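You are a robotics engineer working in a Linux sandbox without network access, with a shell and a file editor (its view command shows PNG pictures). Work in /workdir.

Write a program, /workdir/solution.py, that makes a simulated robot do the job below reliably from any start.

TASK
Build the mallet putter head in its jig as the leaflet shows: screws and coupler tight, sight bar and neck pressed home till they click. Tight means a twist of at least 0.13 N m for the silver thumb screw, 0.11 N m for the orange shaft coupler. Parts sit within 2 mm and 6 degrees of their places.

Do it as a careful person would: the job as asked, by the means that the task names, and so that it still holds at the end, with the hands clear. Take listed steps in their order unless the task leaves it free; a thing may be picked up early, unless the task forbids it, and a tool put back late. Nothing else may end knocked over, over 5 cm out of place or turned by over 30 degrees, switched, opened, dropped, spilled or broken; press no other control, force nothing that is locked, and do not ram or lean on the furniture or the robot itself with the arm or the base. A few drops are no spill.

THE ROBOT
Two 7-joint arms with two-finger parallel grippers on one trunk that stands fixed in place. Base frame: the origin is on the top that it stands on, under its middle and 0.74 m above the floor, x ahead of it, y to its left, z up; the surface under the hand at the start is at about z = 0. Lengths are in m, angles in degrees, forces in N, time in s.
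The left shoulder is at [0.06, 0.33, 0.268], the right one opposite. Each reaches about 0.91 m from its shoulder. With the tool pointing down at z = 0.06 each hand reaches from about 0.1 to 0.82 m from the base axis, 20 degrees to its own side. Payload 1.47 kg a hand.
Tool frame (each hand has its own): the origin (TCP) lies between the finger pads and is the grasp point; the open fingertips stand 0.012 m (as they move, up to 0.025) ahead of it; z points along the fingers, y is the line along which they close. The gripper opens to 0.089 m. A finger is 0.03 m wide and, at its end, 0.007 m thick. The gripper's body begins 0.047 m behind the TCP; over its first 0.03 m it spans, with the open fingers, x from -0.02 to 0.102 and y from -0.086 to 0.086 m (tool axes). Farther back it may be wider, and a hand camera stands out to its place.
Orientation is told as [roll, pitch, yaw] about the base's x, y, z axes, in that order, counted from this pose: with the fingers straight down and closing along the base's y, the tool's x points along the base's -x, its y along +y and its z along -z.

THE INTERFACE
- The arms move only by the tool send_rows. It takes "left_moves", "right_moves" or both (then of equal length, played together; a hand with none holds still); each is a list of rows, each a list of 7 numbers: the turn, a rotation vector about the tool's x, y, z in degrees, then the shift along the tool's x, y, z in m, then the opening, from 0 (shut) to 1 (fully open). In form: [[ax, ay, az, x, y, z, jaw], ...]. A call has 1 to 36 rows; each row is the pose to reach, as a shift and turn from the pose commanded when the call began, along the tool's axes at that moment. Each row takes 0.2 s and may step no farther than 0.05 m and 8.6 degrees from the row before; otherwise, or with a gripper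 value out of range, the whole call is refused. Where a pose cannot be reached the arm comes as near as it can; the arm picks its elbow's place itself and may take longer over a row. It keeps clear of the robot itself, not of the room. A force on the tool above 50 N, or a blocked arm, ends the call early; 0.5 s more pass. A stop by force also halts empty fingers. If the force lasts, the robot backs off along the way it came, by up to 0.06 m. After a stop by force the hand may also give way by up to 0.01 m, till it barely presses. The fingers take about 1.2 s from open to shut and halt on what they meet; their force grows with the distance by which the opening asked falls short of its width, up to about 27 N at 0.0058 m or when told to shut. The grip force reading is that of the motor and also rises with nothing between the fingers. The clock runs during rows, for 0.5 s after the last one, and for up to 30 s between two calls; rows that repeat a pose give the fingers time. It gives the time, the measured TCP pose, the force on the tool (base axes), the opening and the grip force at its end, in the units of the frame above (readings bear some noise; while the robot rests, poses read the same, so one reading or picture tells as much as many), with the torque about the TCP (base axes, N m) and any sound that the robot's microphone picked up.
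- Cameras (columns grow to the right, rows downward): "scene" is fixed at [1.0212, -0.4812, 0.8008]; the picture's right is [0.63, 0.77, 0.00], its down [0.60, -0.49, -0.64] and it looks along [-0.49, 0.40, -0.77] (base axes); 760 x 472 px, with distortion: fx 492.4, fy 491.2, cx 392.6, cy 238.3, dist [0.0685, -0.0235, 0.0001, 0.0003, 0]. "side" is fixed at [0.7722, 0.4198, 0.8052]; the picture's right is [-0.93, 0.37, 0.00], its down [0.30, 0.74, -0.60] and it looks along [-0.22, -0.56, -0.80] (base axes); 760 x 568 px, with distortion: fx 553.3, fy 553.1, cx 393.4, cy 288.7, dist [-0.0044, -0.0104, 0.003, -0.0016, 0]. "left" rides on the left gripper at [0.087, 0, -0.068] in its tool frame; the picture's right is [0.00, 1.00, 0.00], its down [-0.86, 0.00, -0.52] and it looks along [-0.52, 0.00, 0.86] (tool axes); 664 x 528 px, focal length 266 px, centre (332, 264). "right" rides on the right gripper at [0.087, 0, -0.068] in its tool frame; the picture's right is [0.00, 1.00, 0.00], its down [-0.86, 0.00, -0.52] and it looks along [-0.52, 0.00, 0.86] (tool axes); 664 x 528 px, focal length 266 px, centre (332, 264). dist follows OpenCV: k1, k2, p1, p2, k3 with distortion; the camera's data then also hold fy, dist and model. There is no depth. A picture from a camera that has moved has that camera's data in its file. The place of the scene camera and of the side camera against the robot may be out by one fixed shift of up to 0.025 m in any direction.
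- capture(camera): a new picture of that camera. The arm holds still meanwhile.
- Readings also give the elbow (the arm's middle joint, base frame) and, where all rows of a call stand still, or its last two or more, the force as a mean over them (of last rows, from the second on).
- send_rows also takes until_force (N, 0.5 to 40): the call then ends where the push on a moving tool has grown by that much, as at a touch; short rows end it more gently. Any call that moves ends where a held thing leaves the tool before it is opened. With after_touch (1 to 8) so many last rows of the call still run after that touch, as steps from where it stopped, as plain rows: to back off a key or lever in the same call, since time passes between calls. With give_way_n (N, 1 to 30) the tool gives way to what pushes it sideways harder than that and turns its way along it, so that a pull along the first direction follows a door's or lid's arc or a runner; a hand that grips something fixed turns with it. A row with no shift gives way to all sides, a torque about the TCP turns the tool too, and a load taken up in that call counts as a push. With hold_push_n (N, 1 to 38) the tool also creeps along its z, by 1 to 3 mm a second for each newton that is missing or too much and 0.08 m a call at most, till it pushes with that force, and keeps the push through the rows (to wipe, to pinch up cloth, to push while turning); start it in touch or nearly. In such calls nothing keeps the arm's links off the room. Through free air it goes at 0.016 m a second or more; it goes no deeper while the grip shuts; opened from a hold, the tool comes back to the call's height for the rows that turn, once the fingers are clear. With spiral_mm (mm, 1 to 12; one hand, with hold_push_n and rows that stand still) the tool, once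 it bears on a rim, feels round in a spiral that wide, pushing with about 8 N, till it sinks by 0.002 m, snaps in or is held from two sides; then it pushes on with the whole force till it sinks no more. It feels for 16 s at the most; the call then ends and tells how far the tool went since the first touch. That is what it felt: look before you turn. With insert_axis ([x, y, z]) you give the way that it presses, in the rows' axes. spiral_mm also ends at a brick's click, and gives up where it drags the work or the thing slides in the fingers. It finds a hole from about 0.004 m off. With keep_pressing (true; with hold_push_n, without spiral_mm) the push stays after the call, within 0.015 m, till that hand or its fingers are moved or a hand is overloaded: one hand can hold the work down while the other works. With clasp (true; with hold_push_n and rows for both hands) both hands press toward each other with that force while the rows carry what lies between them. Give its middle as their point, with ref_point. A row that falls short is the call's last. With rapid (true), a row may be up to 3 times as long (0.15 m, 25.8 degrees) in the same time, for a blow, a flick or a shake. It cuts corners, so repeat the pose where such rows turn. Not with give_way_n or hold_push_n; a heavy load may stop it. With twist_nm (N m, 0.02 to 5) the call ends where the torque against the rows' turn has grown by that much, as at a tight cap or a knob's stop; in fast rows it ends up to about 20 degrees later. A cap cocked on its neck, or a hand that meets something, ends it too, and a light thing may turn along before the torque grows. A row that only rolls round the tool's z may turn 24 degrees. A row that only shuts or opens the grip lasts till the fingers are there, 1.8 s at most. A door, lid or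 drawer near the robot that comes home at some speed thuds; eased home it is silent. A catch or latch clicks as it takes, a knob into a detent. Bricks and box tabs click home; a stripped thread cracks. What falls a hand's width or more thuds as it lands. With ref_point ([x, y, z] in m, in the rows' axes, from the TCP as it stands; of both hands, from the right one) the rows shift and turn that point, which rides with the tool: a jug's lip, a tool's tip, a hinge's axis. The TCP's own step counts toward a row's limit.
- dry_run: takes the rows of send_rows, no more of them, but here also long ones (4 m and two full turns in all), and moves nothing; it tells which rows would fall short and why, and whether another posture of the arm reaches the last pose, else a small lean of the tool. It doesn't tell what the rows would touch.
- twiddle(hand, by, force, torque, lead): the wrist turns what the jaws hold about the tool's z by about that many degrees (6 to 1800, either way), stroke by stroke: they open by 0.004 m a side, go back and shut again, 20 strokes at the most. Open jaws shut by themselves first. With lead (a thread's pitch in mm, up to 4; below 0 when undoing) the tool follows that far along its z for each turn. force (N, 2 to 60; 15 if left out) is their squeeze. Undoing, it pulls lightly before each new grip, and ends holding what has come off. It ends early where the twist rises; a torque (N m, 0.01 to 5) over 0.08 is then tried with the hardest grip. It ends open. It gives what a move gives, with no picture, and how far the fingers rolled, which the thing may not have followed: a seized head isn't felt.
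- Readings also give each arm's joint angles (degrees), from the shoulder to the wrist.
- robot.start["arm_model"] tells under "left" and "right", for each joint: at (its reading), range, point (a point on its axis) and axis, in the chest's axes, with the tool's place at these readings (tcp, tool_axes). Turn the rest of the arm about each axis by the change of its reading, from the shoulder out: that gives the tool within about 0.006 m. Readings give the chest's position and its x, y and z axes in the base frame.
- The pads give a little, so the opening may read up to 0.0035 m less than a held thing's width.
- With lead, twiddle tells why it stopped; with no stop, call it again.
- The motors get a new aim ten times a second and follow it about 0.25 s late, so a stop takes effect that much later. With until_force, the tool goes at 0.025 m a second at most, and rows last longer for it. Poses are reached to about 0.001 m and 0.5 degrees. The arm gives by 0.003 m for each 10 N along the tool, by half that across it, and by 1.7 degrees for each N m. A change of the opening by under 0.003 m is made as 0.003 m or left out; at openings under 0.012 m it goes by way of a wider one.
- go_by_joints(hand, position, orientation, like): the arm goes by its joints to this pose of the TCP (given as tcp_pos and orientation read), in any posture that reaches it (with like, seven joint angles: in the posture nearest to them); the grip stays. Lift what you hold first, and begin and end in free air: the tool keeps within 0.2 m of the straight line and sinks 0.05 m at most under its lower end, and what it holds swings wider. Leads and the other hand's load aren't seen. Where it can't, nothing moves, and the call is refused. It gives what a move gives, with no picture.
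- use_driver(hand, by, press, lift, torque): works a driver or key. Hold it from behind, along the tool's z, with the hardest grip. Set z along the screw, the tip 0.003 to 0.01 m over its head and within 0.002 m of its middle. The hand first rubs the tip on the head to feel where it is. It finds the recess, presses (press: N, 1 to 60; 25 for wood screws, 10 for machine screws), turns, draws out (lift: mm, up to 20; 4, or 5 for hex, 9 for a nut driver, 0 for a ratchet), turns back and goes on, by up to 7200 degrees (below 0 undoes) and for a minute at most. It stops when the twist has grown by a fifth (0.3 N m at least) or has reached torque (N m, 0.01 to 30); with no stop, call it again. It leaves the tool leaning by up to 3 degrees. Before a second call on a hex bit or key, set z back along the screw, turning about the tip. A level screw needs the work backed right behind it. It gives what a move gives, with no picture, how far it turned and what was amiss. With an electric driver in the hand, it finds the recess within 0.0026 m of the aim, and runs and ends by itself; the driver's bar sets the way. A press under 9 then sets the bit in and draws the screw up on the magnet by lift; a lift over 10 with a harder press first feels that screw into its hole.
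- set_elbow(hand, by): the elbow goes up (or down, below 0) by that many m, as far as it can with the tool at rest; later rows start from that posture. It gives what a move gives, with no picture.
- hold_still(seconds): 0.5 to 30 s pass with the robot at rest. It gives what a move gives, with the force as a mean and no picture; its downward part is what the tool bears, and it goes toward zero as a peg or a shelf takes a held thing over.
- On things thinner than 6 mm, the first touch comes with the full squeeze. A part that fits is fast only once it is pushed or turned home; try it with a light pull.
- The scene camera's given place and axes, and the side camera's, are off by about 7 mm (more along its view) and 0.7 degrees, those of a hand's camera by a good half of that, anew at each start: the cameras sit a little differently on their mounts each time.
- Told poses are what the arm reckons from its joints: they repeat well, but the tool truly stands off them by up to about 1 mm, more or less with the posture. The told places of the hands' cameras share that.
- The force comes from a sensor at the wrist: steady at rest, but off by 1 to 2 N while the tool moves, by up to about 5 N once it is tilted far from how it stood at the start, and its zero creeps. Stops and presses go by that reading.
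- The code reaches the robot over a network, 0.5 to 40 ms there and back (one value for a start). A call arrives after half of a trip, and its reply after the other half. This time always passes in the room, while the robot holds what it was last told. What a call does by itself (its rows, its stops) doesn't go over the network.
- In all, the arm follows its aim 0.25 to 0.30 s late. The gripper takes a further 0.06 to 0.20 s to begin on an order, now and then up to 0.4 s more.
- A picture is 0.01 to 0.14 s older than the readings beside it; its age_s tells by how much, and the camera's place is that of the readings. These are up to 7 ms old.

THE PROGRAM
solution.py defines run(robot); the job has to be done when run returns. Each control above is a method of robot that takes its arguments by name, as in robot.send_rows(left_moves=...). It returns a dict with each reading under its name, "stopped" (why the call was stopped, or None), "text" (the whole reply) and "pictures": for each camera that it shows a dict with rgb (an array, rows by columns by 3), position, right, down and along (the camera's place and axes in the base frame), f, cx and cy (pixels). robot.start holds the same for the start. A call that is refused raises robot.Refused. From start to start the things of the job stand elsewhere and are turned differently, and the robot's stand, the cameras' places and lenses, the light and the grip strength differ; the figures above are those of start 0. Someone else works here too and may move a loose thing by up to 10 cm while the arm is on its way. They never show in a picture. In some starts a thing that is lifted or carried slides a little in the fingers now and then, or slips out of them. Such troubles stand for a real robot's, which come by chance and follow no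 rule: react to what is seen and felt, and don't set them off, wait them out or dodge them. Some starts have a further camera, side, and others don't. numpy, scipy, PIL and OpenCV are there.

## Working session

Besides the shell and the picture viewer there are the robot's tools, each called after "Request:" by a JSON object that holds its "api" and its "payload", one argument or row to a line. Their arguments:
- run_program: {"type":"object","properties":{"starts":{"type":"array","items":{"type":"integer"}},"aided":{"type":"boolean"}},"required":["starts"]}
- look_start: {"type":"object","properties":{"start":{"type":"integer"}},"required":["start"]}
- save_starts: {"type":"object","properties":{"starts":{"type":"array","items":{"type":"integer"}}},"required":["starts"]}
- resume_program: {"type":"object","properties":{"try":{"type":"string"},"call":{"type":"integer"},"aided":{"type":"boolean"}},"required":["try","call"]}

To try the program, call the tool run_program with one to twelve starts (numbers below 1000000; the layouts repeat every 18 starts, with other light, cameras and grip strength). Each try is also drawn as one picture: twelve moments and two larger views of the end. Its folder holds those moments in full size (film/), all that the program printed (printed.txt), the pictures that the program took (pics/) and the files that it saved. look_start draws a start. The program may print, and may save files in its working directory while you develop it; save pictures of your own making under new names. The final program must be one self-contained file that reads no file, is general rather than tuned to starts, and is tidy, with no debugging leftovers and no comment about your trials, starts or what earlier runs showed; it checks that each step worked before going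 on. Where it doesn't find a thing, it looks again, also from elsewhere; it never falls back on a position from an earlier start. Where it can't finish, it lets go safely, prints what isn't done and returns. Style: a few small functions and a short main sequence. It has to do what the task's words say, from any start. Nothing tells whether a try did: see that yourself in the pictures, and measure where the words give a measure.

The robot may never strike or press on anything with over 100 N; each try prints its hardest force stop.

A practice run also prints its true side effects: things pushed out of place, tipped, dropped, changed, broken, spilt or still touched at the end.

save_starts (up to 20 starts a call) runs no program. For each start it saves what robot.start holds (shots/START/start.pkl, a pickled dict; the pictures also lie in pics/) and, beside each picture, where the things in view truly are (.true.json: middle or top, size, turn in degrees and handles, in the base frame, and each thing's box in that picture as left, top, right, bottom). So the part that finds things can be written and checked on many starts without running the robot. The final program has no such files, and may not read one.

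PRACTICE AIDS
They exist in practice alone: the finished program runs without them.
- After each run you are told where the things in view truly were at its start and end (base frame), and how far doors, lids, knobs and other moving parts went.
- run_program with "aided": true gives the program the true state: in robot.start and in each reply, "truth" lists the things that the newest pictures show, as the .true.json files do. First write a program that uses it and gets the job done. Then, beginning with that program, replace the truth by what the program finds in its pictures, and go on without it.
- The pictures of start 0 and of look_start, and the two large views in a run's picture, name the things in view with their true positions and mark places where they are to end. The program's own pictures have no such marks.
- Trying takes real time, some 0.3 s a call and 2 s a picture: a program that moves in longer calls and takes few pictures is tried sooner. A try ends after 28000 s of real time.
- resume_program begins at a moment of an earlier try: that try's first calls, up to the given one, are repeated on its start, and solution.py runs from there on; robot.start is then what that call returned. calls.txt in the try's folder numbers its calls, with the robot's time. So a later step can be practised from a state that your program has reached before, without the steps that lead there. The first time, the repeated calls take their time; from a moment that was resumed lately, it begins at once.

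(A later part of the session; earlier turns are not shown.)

```bash
cd /workdir; for r in 22 23; do grep -n -i "force on the tool\b.*above\|blocked\|50 N\|exceed" runs/015_start$r/log.txt | cut -c1-400; done; grep -h END runs/015_*/log.txt
```

```text
80:[74] refine in in_fingers share 0.50 n=110 moved [ 0.5 -0.1  0.4] [ 1.  -1.2  0.5] [ 5.2 -1.7 33.5] tilt 166.2 yaw 90.5
83:[74] refine in in_fingers share 0.50 n=110 moved [-0.2 -0.2 -0.3] [1.  0.  0.5] [ 4.7 -1.8 35.8] tilt 165.0 yaw 90.5
85:[74] refine in in_fingers share 0.50 n=116 moved [-0.3 -0.2 -0.3] [0.4 0.4 0.4] [ 2.6 -1.8 39.1] tilt 179.4 yaw 90.4
138:[105] refine in in_fingers share 0.50 n=78 moved [ 0.3  0.1 -0.2] [-0.9  0.2  0.1] [ 0.2  0.2 39.2] tilt 179.1 yaw 90.1
140:[105] refine in in_fingers share 0.50 n=52 moved [-0.1  0.2 -0.5] [-0.7 -0.7  0.2] [-2.4  0.2 38.6] tilt 164.2 yaw 90.2
152:[105] refine in in_fingers share 0.50 n=74 moved [-0.1  0.1 -0.9] [-0.6 -0.4 -0.1] [-5.3  0.2 32.2] tilt 164.6 yaw 89.9
215:[137] refine in in_fingers share 0.50 n=88 moved [-0.2  0.  -0.3] [-0.2  3.3 -0. ] [-3.1  0.1 36.9] tilt 176.7 yaw 180.0
438:[258] refine in in_fingers share 0.50 n=392 moved [ 0.3  0.3 -1.7] [-0.3 -1.9  0.6] [-3.9  0.3 31.8] tilt 178.1 yaw -179.4
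507:[301] refine in in_fingers share 0.50 n=401 moved [ 0.7 -0.2 -1.3] [ 0.  -0.5  0. ] [ 1.2 -0.2 17.7] tilt 83.5 yaw -179.9
736:[411] refine in in_fingers share 0.50 n=140 moved [0.2 0.  0.2] [ 0.1 -1.3 -0.4] [-1.6  0.1 31.6] tilt 163.7 yaw -0.4
739:[411] refine in in_fingers share 0.50 n=137 moved [ 0.3 -0.1  0.5] [ 0.   0.5 -0.4] [-1.4 -0.1 35. ] tilt 165.5 yaw -0.4
742:[411] refine in in_fingers share 0.50 n=136 moved [-0.8 -0.1 -1.2] [-0.1 -0.6 -0.3] [-2.5 -0.1 36.3] tilt 164.4 yaw -0.3
745:[411] refine in in_fingers share 0.50 n=158 moved [0.  0.  0.4] [ 0.1  3.3 -0.3] [ 1.7  0.  31.9] tilt 168.3 yaw -0.3
893:[482] refine in in_fingers share 0.50 n=680 moved [-0.3 -0.  -1.4] [-0.1 -7.5 -0.2] [ 6.6  0.  21.9] tilt 97.5 yaw -179.8
957:[513] refine in in_fingers share 0.50 n=190 moved [-0.4  0.1 -2.6] [ 0.2  0.6 -0. ] [-0.6  0.1 35.9] tilt 179.4 yaw -0.0
963:[513] refine in in_fingers share 0.50 n=188 moved [-1.7  0.1 -1.3] [ 0.1 -0.9  0. ] [ 0.6  0.1 34.2] tilt 179.1 yaw 0.0
68:  73 t=115.5 send_rows l  p=[504.5 238.4 122.1] o=[  89.1  -30.1 -179.5] F=[0.2 0.  0.9] M=[0.12, 0.0, -0.02] w=88.8/0.1 j=[-29  38   9 116  67  93 -33] stops so far: 1, the hardest at 50 N stopped in row 3 (left hand): the force on the tool passed its limit at 50 N (the readings are from after the stop); the commanded pose is now the measured one 
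69:  75 t=116.5 send_rows l  p=[498.7 213.8 151.2] o=[  90.6  -29.6 -180. ] F=[ 0.   0.2 -0.2] M=[-0.03, -0.03, -0.01] w=88.8/0.2 j=[-28  32  11 121  71  93 -33] stops so far: 1, the hardest at 50 N 
70:  77 t=117.6 send_rows r  p=[499.7 140.1 153. ] o=[ -90.2   60.  -180. ] F=[-0.8 -0.4 -0.1] M=[-0.01, 0.0, -0.11] w=57.9/26.8 j=[-33 107  81 117 -22   5 -56] stops so far: 1, the hardest at 50 N 
99:  78 t=119.7 send_rows l  p=[497.5 203.4 148.3] o=[ 91.6 -30.5 179.6] F=[ 0.  -0.1  0.1] M=[0.02, -0.02, -0.01] w=15.7/0.1 j=[-27  33  12 121  72  92 -33] stops so far: 1, the hardest at 50 N 
100:  79 t=121.2 send_rows l {'until_force': 5} p=[496.9 183.5 148.9] o=[ 91.6 -30.5 179.6] F=[-0.1  0.3 -0.1] M=[0.0, -0.01, 0.02] w=15.7/0.1 j=[-26  32  13 123  74  91 -33] stops so far: 1, the hardest at 50 N 
101:  80 t=122.6 send_rows l  p=[497.2 183.5 149.3] o=[ 91.7 -30.3 179.6] F=[ 0.  -0.2  0.5] M=[0.06, -0.14, 0.21] w=8.0/28.0 j=[-26  32  13 123  74  91 -33] stops so far: 1, the hardest at 50 N 
102:  81 t=123.7 send_rows r  p=[499.7 140.1 152.8] o=[ -90.2   59.8 -180. ] F=[-0.5 -0.6  0. ] M=[-0.02, 0.0, -0.06] w=65.9/0.1 j=[-33 107  81 117 -22   5 -56] stops so far: 1, the hardest at 50 N 
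103:  82 t=125.1 send_rows r  p=[499.8 100.6 153.2] o=[ -90.1   59.8 -179.9] F=[-0.4 -0.2  0. ] M=[0.0, 0.0, -0.05] w=65.9/0.1 j=[-41 107  79 121 -22   8 -57] stops so far: 1, the hardest at 50 N 
104:  83 t=126.2 send_rows r  p=[499.8  49.8 153.1] o=[ -90.1   59.8 -180. ] F=[-0.2 -0.4  0. ] M=[-0.01, 0.01, -0.01] w=65.9/0.1 j=[-51 106  78 126 -22  13 -57] stops so far: 1, the hardest at 50 N 
105:  84 t=133.0 send_rows r  p=[ 500.4 -230.8  299.9] o=[ 0.  -0.1 90.1] F=[-0.2  0.1  0.4] M=[-0.02, -0.04, 0.01] w=65.9/0.0 j=[-105   10  123  110   -8   75  110] stops so far: 1, the hardest at 50 N 
106:  85 t=136.2 go_by_joints r  p=[ 500.3 -230.3  299.8] o=[-0.2 -0.1 90. ] F=[0.1 0.  0.7] M=[0.0, 0.02, 0.02] w=65.9/0.0 j=[ 10  -5   2 111   0  74 102] stops so far: 1, the hardest at 50 N 
108:  86 t=141.3 send_rows l  p=[556.7  80.1  80.3] o=[  0.2   0.  -90. ] F=[ 0.2  0.1 -0.2] M=[-0.01, 0.02, 0.0] w=8.0/27.9 j=[ 25  26   2 107  -1  46 117] stops so far: 1, the hardest at 50 N 
109:  88 t=142.6 send_rows l  p=[476.1  79.6  81.1] o=[ -0.1   0.  -89.9] F=[ 0.1  0.2 -0.1] M=[-0.02, 0.01, 0.0] w=8.0/27.4 j=[ 28  15   3 124  -1  40 122] stops so far: 1, the hardest at 50 N 
110:  90 t=143.8 send_rows l  p=[517.2 140.2  81. ] o=[ -0.1   0.  -89.9] F=[ 0.   0.2 -0.3] M=[-0.03, -0.01, 0.0] w=8.0/28.3 j=[ 22  16   0 121   0  41 112] stops so far: 1, the hardest at 50 N 
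140:  92 t=145.6 send_rows l  p=[515.8 139.6  70.7] o=[ -0.1   0.  -89.9] F=[ 0.1 -0.1 -0.1] M=[0.02, 0.02, 0.0] w=8.0/27.9 j=[ 22  17   0 122   0  39 112] stops so far: 1, the hardest at 50 N 
142:  93 t=146.9 send_rows l {'until_force': 4} p=[516.6 139.9  57.4] o=[ -0.1   0.  -89.9] F=[ 0.1  0.2 -0.2] M=[-0.01, 0.0, 0.01] w=8.0/28.5 j=[ 22  19   0 122   0  38 112] stops so far: 1, the hardest at 50 N 
143:  94 t=148.0 send_rows l  p=[516.7 139.9  57.5] o=[ -0.1   0.  -89.9] F=[0.1 0.1 0. ] M=[-0.01, 0.01, 0.01] w=16.0/0.1 j=[ 22  19   0 122   0  38 112] stops so far: 1, the hardest at 50 N 
144:  95 t=149.4 send_rows l  p=[516.7 140.   97.8] o=[ -0.1   0.  -89.9] F=[0.2 0.2 0.1] M=[-0.02, 0.02, 0.0] w=16.0/0.1 j=[ 22  14   0 121   0  43 112] stops so far: 1, the hardest at 50 N 
145:  96 t=151.1 send_rows l  p=[559.7 109.2  77.2] o=[  0.3   0.1 -89.8] F=[-0.1  0.   0.2] M=[0.0, -0.02, 0.0] w=88.3/0.0 j=[ 23  25   0 109   0  44 114] stops so far: 1, the hardest at 50 N 
146:  98 t=152.4 send_rows l  p=[469.6 110.   76.9] o=[  0.3   0.1 -89.7] F=[0.1 0.  0. ] M=[0.0, 0.01, 0.0] w=88.3/0.0 j=[ 27  12   1 129   0  38 119] stops so far: 1, the hardest at 50 N 
147:  100 t=153.7 send_rows l  p=[515.1 150.   76.9] o=[ -0.2  -0.2 -89.9] F=[-0.2  0.1 -0.2] M=[0.0, -0.04, 0.01] w=88.3/0.0 j=[ 22  16   0 123   0  40 111] stops so far: 1, the hardest at 50 N 
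150:  102 t=157.6 send_rows l  p=[517.3 140.4  63.6] o=[ -0.1  -0.2 179.9] F=[0.  0.2 0. ] M=[-0.02, 0.0, 0.01] w=0.0/14.8 j=[ 11  19  11 122  -6  39  26] stops so far: 1, the hardest at 50 N 
151:  103 t=158.9 send_rows l {'until_force': 4} p=[516.4 139.6  55.5] o=[ -0.2  -0.3 179.9] F=[-0.1  0.3  0.4] M=[-0.03, -0.01, 0.0] w=0.0/22.1 j=[ 11  20  11 122  -6  38  27] stops so far: 1, the hardest at 50 N stopped in row 2 (left hand): the force on the tool changed by as much as was asked; the commanded pose now lies on the row's line, as far along as the tool got 
152:  104 t=160.3 send_rows l  p=[516.6 139.5  95.6] o=[ -0.1  -0.2 179.9] F=[0.2 0.1 0. ] M=[-0.01, 0.02, 0.0] w=0.0/15.2 j=[ 10  15  12 121  -4  44  25] stops so far: 1, the hardest at 50 N 
155:  105 t=164.0 send_rows l  p=[499.5 510.5 300.1] o=[  0.   -0.3 -90.1] F=[-0.1  0.  -0.1] M=[0.0, -0.03, -0.01] w=0.0/15.1 j=[-12   0  -9 105   0  75  67] stops so far: 1, the hardest at 50 N 
157:  106 t=169.5 send_rows r  p=[ 586.7 -186.2   71.5] o=[  0.   -0.2 -90.3] F=[0.1 0.3 0.2] M=[-0.02, -0.01, 0.02] w=88.8/0.1 j=[  2  26  14 109  -9  45 -68] stops so far: 1, the hardest at 50 N 
158:  108 t=170.7 send_rows r  p=[ 497.  -187.5   72.3] o=[  0.   -0.1 -90.4] F=[-0.1  0.2  0.5] M=[-0.05, -0.02, 0.02] w=88.8/0.1 j=[  1  12  16 130  -6  37 -67] stops so far: 1, the hardest at 50 N 
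159:  110 t=172.1 send_rows r  p=[ 542.6 -115.6   72.8] o=[  0.    0.1 -90.4] F=[ 0.2 -0.1  0.3] M=[0.01, 0.04, 0.02] w=88.8/0.0 j=[  7  23  17 114  -9  43 -59] stops so far: 1, the hardest at 50 N 
163:  112 t=174.1 send_rows r  p=[ 542.4 -116.2   67.5] o=[  0.    0.1 -90.4] F=[-0.5 -0.3  0.6] M=[0.05, -0.06, 0.01] w=13.6/0.1 j=[  7  24  16 114 -10  42 -58] stops so far: 1, the hardest at 50 N 
164:  113 t=175.9 send_rows r {'until_force': 5} p=[ 542.4 -115.9   42.1] o=[  0.    0.1 -90.4] F=[0.1 0.1 0.2] M=[-0.02, 0.02, 0.01] w=13.6/0.0 j=[  8  27  16 114 -11  39 -57] stops so far: 1, the hardest at 50 N 
165:  114 t=177.4 send_rows r  p=[ 542.3 -116.    42.1] o=[  0.    0.1 -90.4] F=[0.1 0.2 0.2] M=[-0.04, 0.0, 0.02] w=4.8/25.8 j=[  8  27  16 114 -11  39 -57] stops so far: 1, the hardest at 50 N 
166:  115 t=178.8 send_rows r  p=[ 542.2 -116.5   62.3] o=[  0.    0.1 -90.4] F=[-0.1 -0.2  0.4] M=[0.03, -0.02, 0.01] w=4.8/26.3 j=[  8  24  16 114 -10  41 -58] stops so far: 1, the hardest at 50 N 
169:  116 t=185.0 send_rows r  p=[465.1 199.2  77.6] o=[ 0.1 -0.1 90.3] F=[ 0.1 -0.1  0.1] M=[0.01, 0.01, 0.02] w=4.8/26.6 j=[ 58  48  -9  70   8  61 137] stops so far: 1, the hardest at 50 N 
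170:  118 t=186.2 send_rows r  p=[540.2 192.9  75.8] o=[-0.1  0.  89.9] F=[ 0.4 -0.3 -0.1] M=[0.03, 0.05, 0.02] w=4.8/26.8 j=[ 51  62  -9  45   9  72 134] stops so far: 1, the hardest at 50 N 
171:  120 t=188.0 send_rows r  p=[505.7 139.9  80.8] o=[-0.1  0.  89.9] F=[-0.1  0.1  0.5] M=[-0.02, -0.02, 0.01] w=4.8/26.3 j=[ 54  44 -10  78   8  58 131] stops so far: 1, the hardest at 50 N 
177:[121] refine in in_fingers share 0.50 n=70 moved [ 0.7 -0.3  0.5] [ 0.4 -0.8  0.8] [ 2.5 -0.4 36.4] tilt 165.8 yaw 90.8
186:[121] refine in in_fingers share 0.50 n=71 moved [ 0.1 -0.  -0.1] [ 0.3 -0.1  0.2] [ 5.  -0.1 35.8] tilt 165.1 yaw 90.2
201:  122 t=189.8 send_rows r  p=[506.9 139.7  70.2] o=[-0.1  0.  89.9] F=[-0.3 -0.4  0.5] M=[0.06, -0.06, 0.0] w=4.8/26.5 j=[ 54  45 -10  78   8  57 131] stops so far: 1, the hardest at 50 N 
203:  123 t=191.0 send_rows r {'until_force': 4} p=[506.3 139.2  57.2] o=[-0.1  0.  89.9] F=[ 0.  -0.4  0.7] M=[0.06, -0.01, 0.02] w=4.8/26.3 j=[ 54  46 -10  79   9  55 131] stops so far: 1, the hardest at 50 N 
204:  124 t=192.2 send_rows r  p=[506.3 139.1  57.2] o=[-0.1  0.  89.9] F=[-0.1 -0.4  0.8] M=[0.06, -0.02, 0.02] w=12.8/0.0 j=[ 54  46 -10  79   9  55 131] stops so far: 1, the hardest at 50 N 
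205:  125 t=193.5 send_rows r  p=[506.4 139.6  97.2] o=[-0.1  0.  89.9] F=[-0.3  0.2  0.3] M=[-0.03, -0.04, 0.02] w=12.8/0.0 j=[ 54  42 -11  77   8  60 131] stops so far: 1, the hardest at 50 N 
206:  126 t=194.7 send_rows r  p=[461.4 169.1  77.3] o=[ 0.1  0.2 90.2] F=[-0.4 -0.2  0.2] M=[0.03, -0.06, 0.01] w=79.2/0.0 j=[ 58  43 -10  80   8  57 136] stops so far: 1, the hardest at 50 N 
207:  128 t=196.1 send_rows r  p=[551.3 169.8  77. ] o=[ 0.2  0.2 90.2] F=[-0.1 -0.5  0.4] M=[0.07, -0.01, 0.01] w=88.8/0.1 j=[ 50  59  -9  51   9  69 131] stops so far: 1, the hardest at 50 N 
208:  130 t=197.5 send_rows r  p=[505.9 128.9  77.2] o=[ 0.   0.  89.8] F=[-0.1  0.2  0.7] M=[-0.03, -0.02, 0.03] w=88.8/0.1 j=[ 53  42 -10  81   8  56 131] stops so far: 1, the hardest at 50 N 
211:  132 t=201.5 send_rows r  p=[506.2 140.1  64.2] o=[  0.   -0.1 180. ] F=[-0.4 -0.1  0.4] M=[0.01, -0.07, 0.02] w=0.0/22.6 j=[42 45  6 78 -5 56 49] stops so far: 1, the hardest at 50 N 
212:  133 t=203.0 send_rows r {'until_force': 4} p=[507.2 139.9  55.9] o=[  0.   0. 180.] F=[0.  0.  0.6] M=[0.02, 0.0, 0.01] w=0.0/22.5 j=[42 46  6 78 -5 55 49] stops so far: 1, the hardest at 50 N stopped in row 2 (right hand): the force on the tool changed by as much as was asked; the commanded pose now lies on the row's line, as far along as the tool got 
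213:  134 t=204.3 send_rows r  p=[506.9 139.9  95.6] o=[ -0.1   0.  180. ] F=[-0.3  0.   0.2] M=[0.0, -0.05, 0.02] w=0.0/22.5 j=[42 42  6 77 -4 60 49] stops so far: 1, the hardest at 50 N 
217:  135 t=209.1 send_rows r  p=[ 428.6 -205.6   62.1] o=[-0.2 -0.1 85.2] F=[0.2 0.  0.5] M=[-0.01, 0.03, 0.03] w=88.8/0.0 j=[ 33   2 -14 145   1  31 112] stops so far: 1, the hardest at 50 N 
218:  137 t=210.3 send_rows r  p=[ 494.6 -213.4   62.1] o=[-0.1 -0.1 85.2] F=[-0.2  0.2  0.2] M=[-0.03, -0.04, 0.02] w=88.8/0.1 j=[ 30  12 -15 132   5  35 105] stops so far: 1, the hardest at 50 N 
219:  139 t=211.5 send_rows r  p=[ 443.1 -278.9   63. ] o=[-0.2 -0.1 84.9] F=[0.  0.2 0.1] M=[-0.04, 0.0, 0.01] w=88.8/0.0 j=[ 26   2 -19 146   1  31 101] stops so far: 1, the hardest at 50 N 
222:  141 t=213.6 send_rows r  p=[ 442.6 -296.4   54.5] o=[ 0.3  0.1 85. ] F=[0.  0.  0.7] M=[-0.01, 0.0, 0.02] w=24.0/0.1 j=[ 25   3 -19 146   2  30  98] stops so far: 1, the hardest at 50 N 
223:  142 t=215.4 send_rows r {'until_force': 5} p=[ 441.9 -296.3   28.8] o=[ 0.3  0.1 85. ] F=[ 0.2 -0.3  0.5] M=[0.04, 0.03, 0.01] w=24.0/0.1 j=[ 24   8 -18 146   5  26  95] stops so far: 1, the hardest at 50 N 
224:  143 t=216.8 send_rows r  p=[ 441.9 -296.3   28.7] o=[ 0.3  0.1 85. ] F=[ 0.1 -0.5  0.3] M=[0.07, 0.02, 0.01] w=15.7/27.5 j=[ 24   8 -18 146   5  26  95] stops so far: 1, the hardest at 50 N 
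225:  144 t=218.1 send_rows r  p=[ 442.2 -296.2   49.3] o=[ 0.3  0.  85. ] F=[ 0.2 -0.2  0. ] M=[0.02, 0.02, 0.01] w=15.7/27.6 j=[ 25   4 -19 146   2  29  97] stops so far: 1, the hardest at 50 N 
227:  145 t=221.5 send_rows r  p=[499.8 140.1 150.6] o=[ 20.5 -43.   75.6] F=[-0.3 -0.4  0. ] M=[0.02, -0.04, -0.03] w=15.7/27.5 j=[35 29  0 99 61 50 90] stops so far: 1, the hardest at 50 N 
228:  146 t=227.9 send_rows l  p=[519.3 248.7 228.1] o=[ 20.7  43.2 104.3] F=[ 0.1  0.3 -0.1] M=[-0.04, -0.01, 0.0] w=88.8/0.0 j=[ -12   12    2  109   41   84 -107] stops so far: 1, the hardest at 50 N 
229:  147 t=229.0 send_rows l  p=[478.7 209.9 228.3] o=[ 20.8  43.2 104.4] F=[0.2 0.1 0.2] M=[0.02, -0.01, -0.02] w=88.8/0.0 j=[  -9    3    4  120   44   80 -106] stops so far: 1, the hardest at 50 N 
230:  149 t=230.2 send_rows l  p=[556.4 209.1 207.5] o=[ 20.7  43.6 104.3] F=[-0.1  0.1  0.2] M=[0.02, -0.04, 0.01] w=88.8/0.1 j=[  -9   19    5  103   43   79 -105] stops so far: 1, the hardest at 50 N 
231:  151 t=231.5 send_rows l  p=[509.3 206.4 186.9] o=[ 20.6  43.6 104.3] F=[0.3 0.3 0.2] M=[0.0, 0.01, -0.03] w=88.8/0.1 j=[  -9   12    5  116   44   75 -109] stops so far: 1, the hardest at 50 N 
232:  153 t=232.5 send_rows r  p=[499.5 139.6 150.6] o=[ 20.5 -42.9  75.6] F=[ 0.  -0.4  0.1] M=[0.0, -0.02, -0.01] w=15.7/28.2 j=[35 29  0 99 61 50 90] stops so far: 1, the hardest at 50 N 
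261:  154 t=233.8 send_rows l  p=[507.9 196.3 182.3] o=[ 19.2  38.8 102.2] F=[-0.1  0.4  0.2] M=[-0.01, -0.03, 0.02] w=36.8/1.3 j=[  -7   11    6  116   41   72 -105] stops so far: 1, the hardest at 50 N 
262:  155 t=235.4 send_rows l {'until_force': 5} p=[503.6 182.5 167.7] o=[ 19.1  38.8 102.1] F=[-0.1  0.2  0.1] M=[0.01, -0.03, 0.01] w=24.0/0.2 j=[  -5   12    6  118   42   69 -105] stops so far: 1, the hardest at 50 N 
263:  156 t=237.0 send_rows l  p=[503.7 182.6 167.7] o=[ 19.   38.8 102.1] F=[0.3 0.1 0. ] M=[-0.01, -0.01, 0.02] w=15.7/27.9 j=[  -5   12    6  118   42   69 -106] stops so far: 1, the hardest at 50 N 
264:  157 t=238.3 send_rows r  p=[499.4 139.6 150.6] o=[ 20.5 -42.9  75.6] F=[-0.2 -0.3  0.2] M=[0.0, -0.04, -0.01] w=24.8/0.0 j=[35 29  0 99 61 50 90] stops so far: 1, the hardest at 50 N 
< truncated lines 82-352 >
...117.7 send_rows r  p=[496.8  93.7 198.6] o=[ 20.6  43.2 -75.4] F=[-1.4 -0.7  0. ] M=[0.01, 0.03, -0.06] w=14.1/27.7 j=[  51   12  -12  118   76   28 -119] stops so far: 1, the hardest at 50 N 
961:  499 t=1118.8 send_rows l  p=[500.  139.6 184. ] o=[  20.8  -43.  -104.6] F=[0.4 0.  0. ] M=[0.03, 0.03, -0.04] w=22.7/0.1 j=[  0  -2   9 136  67  46  43] stops so far: 1, the hardest at 50 N 
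962:  500 t=1120.2 send_rows l  p=[492.6 168.3 210.3] o=[  20.8  -43.  -104.6] F=[ 0.4  0.3 -0.2] M=[-0.01, 0.01, -0.04] w=22.7/0.0 j=[ -2  -7   6 137  62  52  45] stops so far: 1, the hardest at 50 N 
963:  501 t=1121.3 send_rows l  p=[483.6 203.2 245.4] o=[  20.8  -43.  -104.6] F=[ 0.1  0.3 -0.1] M=[0.0, -0.02, -0.01] w=22.7/0.0 j=[ -5 -12   3 137  57  59  48] stops so far: 1, the hardest at 50 N 
964:  502 t=1123.5 send_rows l  p=[500.2 510.7 300. ] o=[ -0.1  -0.3 -89.8] F=[ 0.3  0.6 -0.1] M=[-0.07, 0.03, 0.0] w=22.7/0.1 j=[-19   0  -3 105   0  75  67] stops so far: 1, the hardest at 50 N 
966:  503 t=1127.9 send_rows r  p=[463.4 142.1 142.2] o=[   0.     0.  -179.6] F=[-0.1 -0.2 -0.1] M=[0.0, 0.01, 0.02] w=14.1/28.5 j=[ 76  39 -37  83  25  65  34] stops so far: 1, the hardest at 50 N 
967:  505 t=1129.9 send_rows r  p=[463.7 222.9 142.8] o=[ -0.1   0.  179.9] F=[-0.1 -0.2  0.2] M=[0.01, -0.02, 0.0] w=14.1/28.2 j=[ 70  53 -32  56  26  76  43] stops so far: 1, the hardest at 50 N 
968:  507 t=1131.5 send_rows r  p=[523.1 183.1 144.8] o=[ -0.1   0.  179.9] F=[-0.2 -0.7  0. ] M=[0.08, -0.02, 0.01] w=14.1/27.6 j=[ 62  55 -31  51  26  77  37] stops so far: 1, the hardest at 50 N 
998:  509 t=1133.2 send_rows r  p=[521.8 183.6 139.1] o=[  -0.1    0.  -179.5] F=[-0.6 -0.4  0.6] M=[0.05, -0.08, 0.01] w=14.1/28.2 j=[ 62  55 -31  53  26  76  37] stops so far: 1, the hardest at 50 N 
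1000:  510 t=1135.4 send_rows r {'until_force': 4} p=[522.3 182.9 104.2] o=[  -0.1    0.  -179.5] F=[-0.2 -0.6  0.5] M=[0.08, -0.01, 0.02] w=14.1/28.3 j=[ 64  57 -33  56  29  72  35] stops so far: 1, the hardest at 50 N 
1001:  511 t=1136.5 send_rows r  p=[522.4 182.8 104.3] o=[  -0.1    0.  -179.5] F=[-0.3 -0.4  0.6] M=[0.04, -0.02, 0.02] w=23.2/0.0 j=[ 64  57 -33  56  29  72  35] stops so far: 1, the hardest at 50 N 
1002:  512 t=1137.9 send_rows r  p=[522.2 183.2 143.6] o=[  -0.1    0.  -179.5] F=[-0.1 -0.5  0.1] M=[0.06, 0.0, 0.01] w=23.2/0.0 j=[ 63  56 -33  52  27  78  36] stops so far: 1, the hardest at 50 N 
1003:  513 t=1139.1 send_rows r  p=[492.9 138.2 134.3] o=[   0.     0.3 -179.6] F=[-0.3 -0.8  0.7] M=[0.1, -0.04, 0.0] w=88.8/0.1 j=[ 72  43 -35  78  25  66  32] stops so far: 1, the hardest at 50 N 
1004:  515 t=1140.3 send_rows r  p=[490.5 225.4 134.9] o=[   0.     0.  -179.6] F=[-0.3  0.   0.3] M=[-0.01, -0.03, 0.02] w=88.8/0.1 j=[ 64  60 -30  43  26  80  42] stops so far: 1, the hardest at 50 N 
1005:  517 t=1141.5 send_rows r  p=[532.4 183.1 134.5] o=[  -0.1    0.  -179.6] F=[-0.3 -0.6  0.3] M=[0.08, -0.04, 0.01] w=88.8/0.1 j=[ 60  58 -30  48  26  78  37] stops so far: 1, the hardest at 50 N 
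1009:  519 t=1145.2 send_rows r  p=[ 500.  -230.2  300.8] o=[ 0.   0.  89.7] F=[-0.3 -0.5 -0.3] M=[0.06, -0.03, 0.01] w=88.8/0.0 j=[ 85 -14 -65 110 -13  76 114] stops so far: 1, the hardest at 50 N 
1010:  520 t=1147.4 go_by_joints r  p=[ 500.1 -230.7  300.3] o=[-0.3 -0.1 90. ] F=[-0.2 -0.5  0.2] M=[0.06, -0.02, 0.02] w=88.8/0.1 j=[ 11  -5   0 111   0  74 102] stops so far: 1, the hardest at 50 N 
1012:  521 t=1153.0 send_rows l  p=[498.3 323.   72.4] o=[  -0.1    0.2 -106.1] F=[ 0.3  0.3 -0.2] M=[-0.02, 0.04, 0.0] w=88.3/0.0 j=[ -6   9   7 134  -2  36  76] stops so far: 1, the hardest at 50 N 
1013:  523 t=1154.3 send_rows l  p=[424.3 349.2  73.8] o=[   0.     0.2 -106. ] F=[0.3 0.3 0. ] M=[-0.02, 0.03, 0.0] w=88.3/0.0 j=[ -8  -3   5 150   0  33  70] stops so far: 1, the hardest at 50 N 
1014:  525 t=1155.5 send_rows l  p=[475.  403.   72.8] o=[  -0.3   -0.2 -105.9] F=[ 0.5  0.6 -0.2] M=[-0.06, 0.06, 0.01] w=88.3/0.0 j=[-12   6   2 138   0  35  64] stops so far: 1, the hardest at 50 N 
1017:  527 t=1160.8 send_rows l  p=[474.  401.6  64. ] o=[   0.2    0.  -106.2] F=[ 0.5  0.2 -0.6] M=[-0.01, 0.07, 0.01] w=27.2/0.0 j=[-12   7   2 139   0  33  64] stops so far: 1, the hardest at 50 N 
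1018:  528 t=1162.6 send_rows l {'until_force': 5} p=[473.9 401.4  39.1] o=[   0.2    0.  -106.2] F=[ 0.6  0.5 -0.3] M=[-0.05, 0.08, 0.01] w=27.2/0.0 j=[-17  11   7 139  -2  29  65] stops so far: 1, the hardest at 50 N 
1019:  529 t=1164.2 send_rows l  p=[474.  401.5  39.2] o=[   0.2    0.  -106.2] F=[0.6 0.7 0. ] M=[-0.07, 0.08, 0.01] w=17.6/28.1 j=[-17  11   7 139  -2  29  65] stops so far: 1, the hardest at 50 N 
1020:  530 t=1165.5 send_rows l  p=[474.1 401.1  59.6] o=[   0.2    0.  -106.2] F=[ 0.4  0.4 -0.4] M=[-0.03, 0.04, 0.0] w=17.6/28.0 j=[-17   7   7 139  -1  32  65] stops so far: 1, the hardest at 50 N 
1022:  531 t=1167.8 send_rows l  p=[504.1 522.5  40.9] o=[   0.2    0.  -106.2] F=[ 0.6  0.2 -0.4] M=[0.0, 0.07, 0.01] w=17.6/28.3 j=[-24  20   1 125   0  34  50] stops so far: 1, the hardest at 50 N 
1023:  532 t=1169.2 send_rows l {'until_force': 2.5} p=[504.2 522.7  30.2] o=[  -0.4   -0.1 -106.2] F=[ 0.2  0.3 -0.1] M=[-0.02, 0.04, 0.0] w=17.6/27.8 j=[-24  21   1 124   0  33  51] stops so far: 1, the hardest at 50 N stopped in row 2 (left hand): the force on the tool changed by as much as was asked; the commanded pose now lies on the row's line, as far along as the tool got 
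1024:  533 t=1170.5 send_rows l  p=[504.2 522.7  30.2] o=[  -0.4   -0.1 -106.2] F=[ 0.3  0.3 -0.3] M=[-0.02, 0.04, 0.01] w=26.9/0.2 j=[-24  21   1 124  -1  33  51] stops so far: 1, the hardest at 50 N 
1025:  534 t=1171.9 send_rows l  p=[504.8 522.7  70.3] o=[  -0.4   -0.1 -106.1] F=[ 0.8  0.1 -0.5] M=[0.0, 0.11, 0.0] w=26.9/0.1 j=[-24  16   0 124   0  39  51] stops so far: 1, the hardest at 50 N 
1028:  535 t=1177.6 send_rows l  p=[481.1 604.3  64.7] o=[ 0.1 -0.2 73.7] F=[ 0.5  0.5 -0.3] M=[-0.04, 0.06, 0.0] w=88.8/0.0 j=[ -58   21   25  120  -14   40 -128] stops so far: 1, the hardest at 50 N 
1029:  537 t=1178.9 send_rows l  p=[567.5 579.   64.5] o=[ 0.   0.2 73.7] F=[ 0.5  0.4 -0.3] M=[-0.04, 0.06, 0.0] w=88.8/0.2 j=[ -48   32   25  104  -17   47 -120] stops so far: 1, the hardest at 50 N 
1030:  539 t=1180.2 send_rows l  p=[504.3 524.6  64.3] o=[-0.1  0.1 73.8] F=[ 0.3  0.5 -0.4] M=[-0.06, 0.05, 0.0] w=88.8/0.1 j=[ -51   19   28  124  -14   39 -119] stops so far: 1, the hardest at 50 N 
1033:  541 t=1182.6 send_rows l  p=[498.1 501.7  55.3] o=[ 0.   0.1 73.9] F=[ 0.7  0.4 -0.4] M=[-0.03, 0.09, 0.0] w=26.9/0.1 j=[ -50   18   28  127  -14   36 -117] stops so far: 1, the hardest at 50 N 
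1034:  542 t=1184.3 send_rows l {'until_force': 5} p=[498.7 501.3  30.6] o=[ 0.   0.1 73.9] F=[ 0.4  0.3 -0.4] M=[-0.03, 0.04, 0.0] w=26.9/0.0 j=[ -48   22   26  127  -17   33 -115] stops so far: 1, the hardest at 50 N 
1035:  543 t=1185.7 send_rows l  p=[498.7 501.3  30.6] o=[ 0.   0.1 73.9] F=[ 0.4  0.6 -0.3] M=[-0.04, 0.04, 0.01] w=17.6/28.2 j=[ -48   22   26  127  -17   33 -114] stops so far: 1, the hardest at 50 N 
1036:  544 t=1187.0 send_rows l  p=[498.4 501.2  50.5] o=[ 0.   0.1 73.9] F=[ 0.3  0.3 -0.5] M=[-0.02, 0.03, 0.0] w=17.6/27.9 j=[ -49   19   28  127  -15   36 -116] stops so far: 1, the hardest at 50 N 
1038:  545 t=1194.7 send_rows l  p=[500.6 139.5 182.1] o=[  20.9  -43.2 -104.8] F=[ 0.3  0.6 -0.6] M=[-0.06, 0.0, -0.04] w=17.6/27.8 j=[-32  -2  41 136  69  47  42] stops so far: 1, the hardest at 50 N 
1039:  546 t=1201.3 send_rows r  p=[479.4  31.7 259.2] o=[ 20.7  42.7 -75.7] F=[-0.2 -0.6  0.1] M=[0.03, 0.0, -0.01] w=88.8/0.0 j=[  35   -2    0  127   62   32 -110] stops so far: 1, the hardest at 50 N 
1040:  547 t=1202.4 send_rows r  p=[521.4  70.2 259. ] o=[ 21.   42.9 -75.5] F=[-0.8 -0.6  0.3] M=[0.0, -0.06, -0.07] w=88.8/0.2 j=[  35    7    0  116   61   32 -107] stops so far: 1, the hardest at 50 N 
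1041:  549 t=1203.6 send_rows r  p=[443.9  68.9 238. ] o=[ 21.1  43.  -75.5] F=[-0.6 -0.6  0.1] M=[0.03, -0.04, -0.04] w=88.8/0.0 j=[  38   -1    4  130   69   24 -112] stops so far: 1, the hardest at 50 N 
1042:  551 t=1204.9 send_rows r  p=[491.3  72.9 217.4] o=[ 21.   43.  -75.5] F=[-0.7 -0.4  0.2] M=[-0.01, -0.05, -0.05] w=88.8/0.0 j=[  36    7    2  122   70   26 -116] stops so far: 1, the hardest at 50 N 
1043:  553 t=1205.9 send_rows l  p=[500.6 139.8 182.1] o=[  20.9  -43.2 -104.8] F=[ 0.1  0.6 -0.5] M=[-0.07, -0.02, -0.01] w=17.6/28.0 j=[-32  -2  41 136  69  47  41] stops so far: 1, the hardest at 50 N 
1047:[553] refine in in_fingers share 0.50 n=668 moved [-0.3  0.5 -2.3] [-0.  -0.7 -0.4] [-7.4  0.4 22. ] tilt 90.7 yaw 179.0
1062:[553] refine in in_fingers share 0.50 n=672 moved [ 1.7  0.4 -0. ] [-0.  -1.2 -0.1] [-8.4  0.4 21.4] tilt 91.2 yaw 178.3
1072:  554 t=1207.6 send_rows r  p=[493.2  81.7 212.6] o=[ 19.8  41.1 -76.3] F=[-0.7 -0.5  0.2] M=[0.02, -0.05, -0.06] w=30.7/1.6 j=[  37    9    2  120   66   25 -111] stops so far: 1, the hardest at 50 N 
1073:  555 t=1209.2 send_rows r {'until_force': 5} p=[497.1  94.8 197.3] o=[ 19.8  41.1 -76.3] F=[-0.4 -0.9 -0.3] M=[0.1, -0.03, -0.01] w=26.9/0.1 j=[  37   12    3  118   68   24 -113] stops so far: 1, the hardest at 50 N 
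1074:  556 t=1210.5 send_rows r  p=[497.1  94.8 197.3] o=[ 19.8  41.1 -76.3] F=[-0.6 -0.6 -0.1] M=[0.05, -0.1, -0.04] w=17.6/28.2 j=[  37   12    3  118   68   24 -113] stops so far: 1, the hardest at 50 N 
1075:  557 t=1211.9 send_rows l  p=[500.7 139.7 182.1] o=[  20.4  -42.9 -104.4] F=[ 0.3  0.7 -0.2] M=[-0.05, 0.01, -0.04] w=26.9/0.1 j=[-32  -2  41 136  68  47  42] stops so far: 1, the hardest at 50 N 
1076:  558 t=1213.2 send_rows l  p=[493.4 168.7 210. ] o=[  20.6  -42.8 -104.3] F=[ 0.3  0.4 -0.4] M=[-0.05, -0.01, -0.03] w=26.9/0.1 j=[-35  -8  37 137  66  55  44] stops so far: 1, the hardest at 50 N 
1077:  559 t=1214.4 send_rows l  p=[484.1 203.9 243.6] o=[  20.5  -42.8 -104.3] F=[ 0.3  0.8 -0.4] M=[-0.09, -0.01, -0.04] w=26.9/0.0 j=[-37 -14  32 136  62  65  45] stops so far: 1, the hardest at 50 N 
1078:  560 t=1216.5 send_rows l  p=[499.2 509.9 299.9] o=[  0.    0.  -89.8] F=[ 0.2  0.5 -0.2] M=[-0.05, 0.02, 0.0] w=26.9/0.3 j=[-48   0  25 106   0  74  67] stops so far: 1, the hardest at 50 N 
1080:  561 t=1220.1 send_rows r  p=[489.7 118.1 142.2] o=[   0.    -0.3 -149.7] F=[-0.7 -0.4  0.7] M=[0.03, -0.08, 0.01] w=17.6/28.0 j=[ 61  35 -20  83  13  63   8] stops so far: 1, the hardest at 50 N 
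1081:  563 t=1222.2 send_rows r  p=[450.3 187.7 142.4] o=[   0.    -0.3 -150.1] F=[-0.6 -0.4 -0.2] M=[0.04, -0.08, 0.01] w=17.6/28.2 j=[ 66  41 -19  73  14  67  15] stops so far: 1, the hardest at 50 N 
1082:  565 t=1223.8 send_rows r  p=[521.8 182.7 144.3] o=[   0.    0. -150.] F=[-0.3 -0.5  0.1] M=[0.05, -0.04, 0.01] w=17.6/28.0 j=[ 57  53 -18  53  15  75  11] stops so far: 1, the hardest at 50 N 
1112:  567 t=1225.6 send_rows r  p=[521.9 183.  137.8] o=[   0.     0.1 -148.7] F=[-0.3 -0.4  0.3] M=[0.06, -0.03, 0.0] w=17.6/27.9 j=[ 56  53 -18  53  14  74  10] stops so far: 1, the hardest at 50 N 
1114:  568 t=1227.1 send_rows r {'until_force': 4} p=[522.5 183.1 125.5] o=[   0.     0.1 -148.7] F=[-0.4 -0.9  1.6] M=[0.12, -0.01, 0.01] w=17.6/28.0 j=[ 57  53 -17  55  14  72  10] stops so far: 1, the hardest at 50 N stopped in row 2 (right hand): the force on the tool changed by as much as was asked; the commanded pose now lies on the row's line, as far along as the tool got 
1115:  569 t=1229.2 send_rows r {'hold_push_n': 3} p=[522.5 183.1 125.4] o=[   0.     0.1 -148.7] F=[-0.7 -1.   3.3] M=[0.07, 0.01, 0.01] w=17.6/28.8 j=[ 56  53 -17  55  14  72  10] stops so far: 1, the hardest at 50 N 
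1116:  570 t=1257.1 twiddle r {'by': 360, 'force': 15, 'lead': 0.8} p=[522.3 182.3 124.4] o=[  -0.1    0.  -148.9] F=[-0.4  0.   0.3] M=[0.0, -0.04, 0.01] w=28.0/0.0 j=[50 52 -4 55  3 71 15] stops so far: 1, the hardest at 50 N fingers rolled: 360.0 strokes: 4 
1117:  571 t=1258.0 send_rows r  p=[523.  182.8 118.8] o=[  -0.1    0.  -148.4] F=[-0.4 -0.2  0.2] M=[0.03, -0.05, -0.01] w=28.0/0.0 j=[50 53 -4 55  3 71 14] stops so far: 1, the hardest at 50 N 
1118:  572 t=1307.3 twiddle r {'by': 720, 'force': 15, 'lead': 0.8} p=[523.3 182.8 117. ] o=[  -0.2   -0.6 -148.9] F=[-0.6 -0.4  0.3] M=[0.05, -0.08, 0.0] w=28.0/0.1 j=[44 54  5 54 -4 72 18] stops so far: 1, the hardest at 50 N fingers rolled: 720.0 strokes: 6 
1119:  573 t=1308.2 send_rows r  p=[521.9 182.4 119. ] o=[  -0.3   -0.1 -148.4] F=[-0.8  0.  -0.1] M=[-0.01, -0.1, 0.01] w=28.0/0.0 j=[44 52  5 56 -4 71 18] stops so far: 1, the hardest at 50 N 
1120:  574 t=1327.7 twiddle r {'by': 720, 'force': 15, 'lead': 0.8} p=[522.3 181.4 119. ] o=[   0.2    0.1 -177.7] F=[ 0.  -0.3  0.2] M=[0.03, 0.0, 0.0] w=27.2/0.0 j=[47 52  0 56  0 71 46] stops so far: 1, the hardest at 50 N fingers rolled: 31.0 strokes: 3 stopped: it turns too hard, or the strokes slip, at about 0.34 N m STOPPED=it turns too hard, or the strokes slip, at about 0.34 N m
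1121:  575 t=1329.3 send_rows r  p=[522.4 182.8 118.7] o=[  -0.1    0.  -148.5] F=[ 0.  -0.5  0.1] M=[0.07, 0.01, 0.0] w=30.1/0.0 j=[44 52  5 56 -4 71 18] stops so far: 1, the hardest at 50 N 
1122:  576 t=1330.8 send_rows r  p=[522.7 182.5 118.7] o=[   0.     0.1 -148.6] F=[ 0.7 -1.   0.4] M=[0.01, -0.04, 0.01] w=18.9/28.4 j=[44 52  5 56 -4 71 18] stops so far: 1, the hardest at 50 N 
1123:  577 t=1335.7 send_rows r {'twist_nm': 0.17600000000000002} p=[522.5 182.8 118.6] o=[   0.1    0.  -172.7] F=[-0.2 -0.5 -0.1] M=[-0.01, -0.06, -0.02] w=17.6/27.7 j=[47 53  1 55 -1 71 41] stops so far: 1, the hardest at 50 N stopped in row 18 (right hand): the torque grew by the amount asked; the commanded pose is now the measured one 
1124:  578 t=1337.1 send_rows r  p=[522.5 182.8 118.6] o=[   0.1    0.  -172.7] F=[-0.5 -0.1  0. ] M=[0.01, -0.07, 0.0] w=28.8/0.1 j=[47 53  1 55 -1 71 41] stops so far: 1, the hardest at 50 N 
1125:  579 t=1338.6 send_rows r  p=[521.9 183.9 118.6] o=[   0.1    0.  -148.6] F=[-0.2 -0.6  0.4] M=[0.08, -0.02, 0.0] w=28.8/0.1 j=[45 53  5 55 -5 71 18] stops so far: 1, the hardest at 50 N 
1127:  580 t=1340.0 send_rows r  p=[521.9 183.3 159. ] o=[   0.1    0.1 -148.6] F=[-0.4  0.2 -0.1] M=[-0.02, -0.05, 0.0] w=28.8/0.1 j=[45 52  5 50 -4 77 18] stops so far: 1, the hardest at 50 N 
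1129:  581 t=1343.9 send_rows r  p=[ 501.1 -231.5  299.9] o=[ 0.3  0.  90.2] F=[ 0.  -0.6  0.1] M=[0.07, 0.02, 0.0] w=28.8/0.1 j=[ 28  -5 -15 110  -1  74 103] stops so far: 1, the hardest at 50 N 
[474] END [] real 2010 rss 294
[622] END [] real 2735 rss 296
[500] END ['crown', 'thumb screw', 'thumb screw', 'sight bar', 'neck', 'ferrule', 'coupler'] real 2357 rss 366
[528] END [] real 2310 rss 296
[581] END [] real 2609 rss 295
[556] END [] real 2390 rss 296
[182] END ['damper', 'blue weight', 'blue weight', 'gold weight', 'gold weight', 'crown', 'thumb screw', 'thumb screw', 'sight bar', 'neck', 'ferrule', 'coupler'] real 649 rss 293
[518] END [] real 2190 rss 295
[569] END [] real 2440 rss 292
[588] END [] real 2837 rss 295
```

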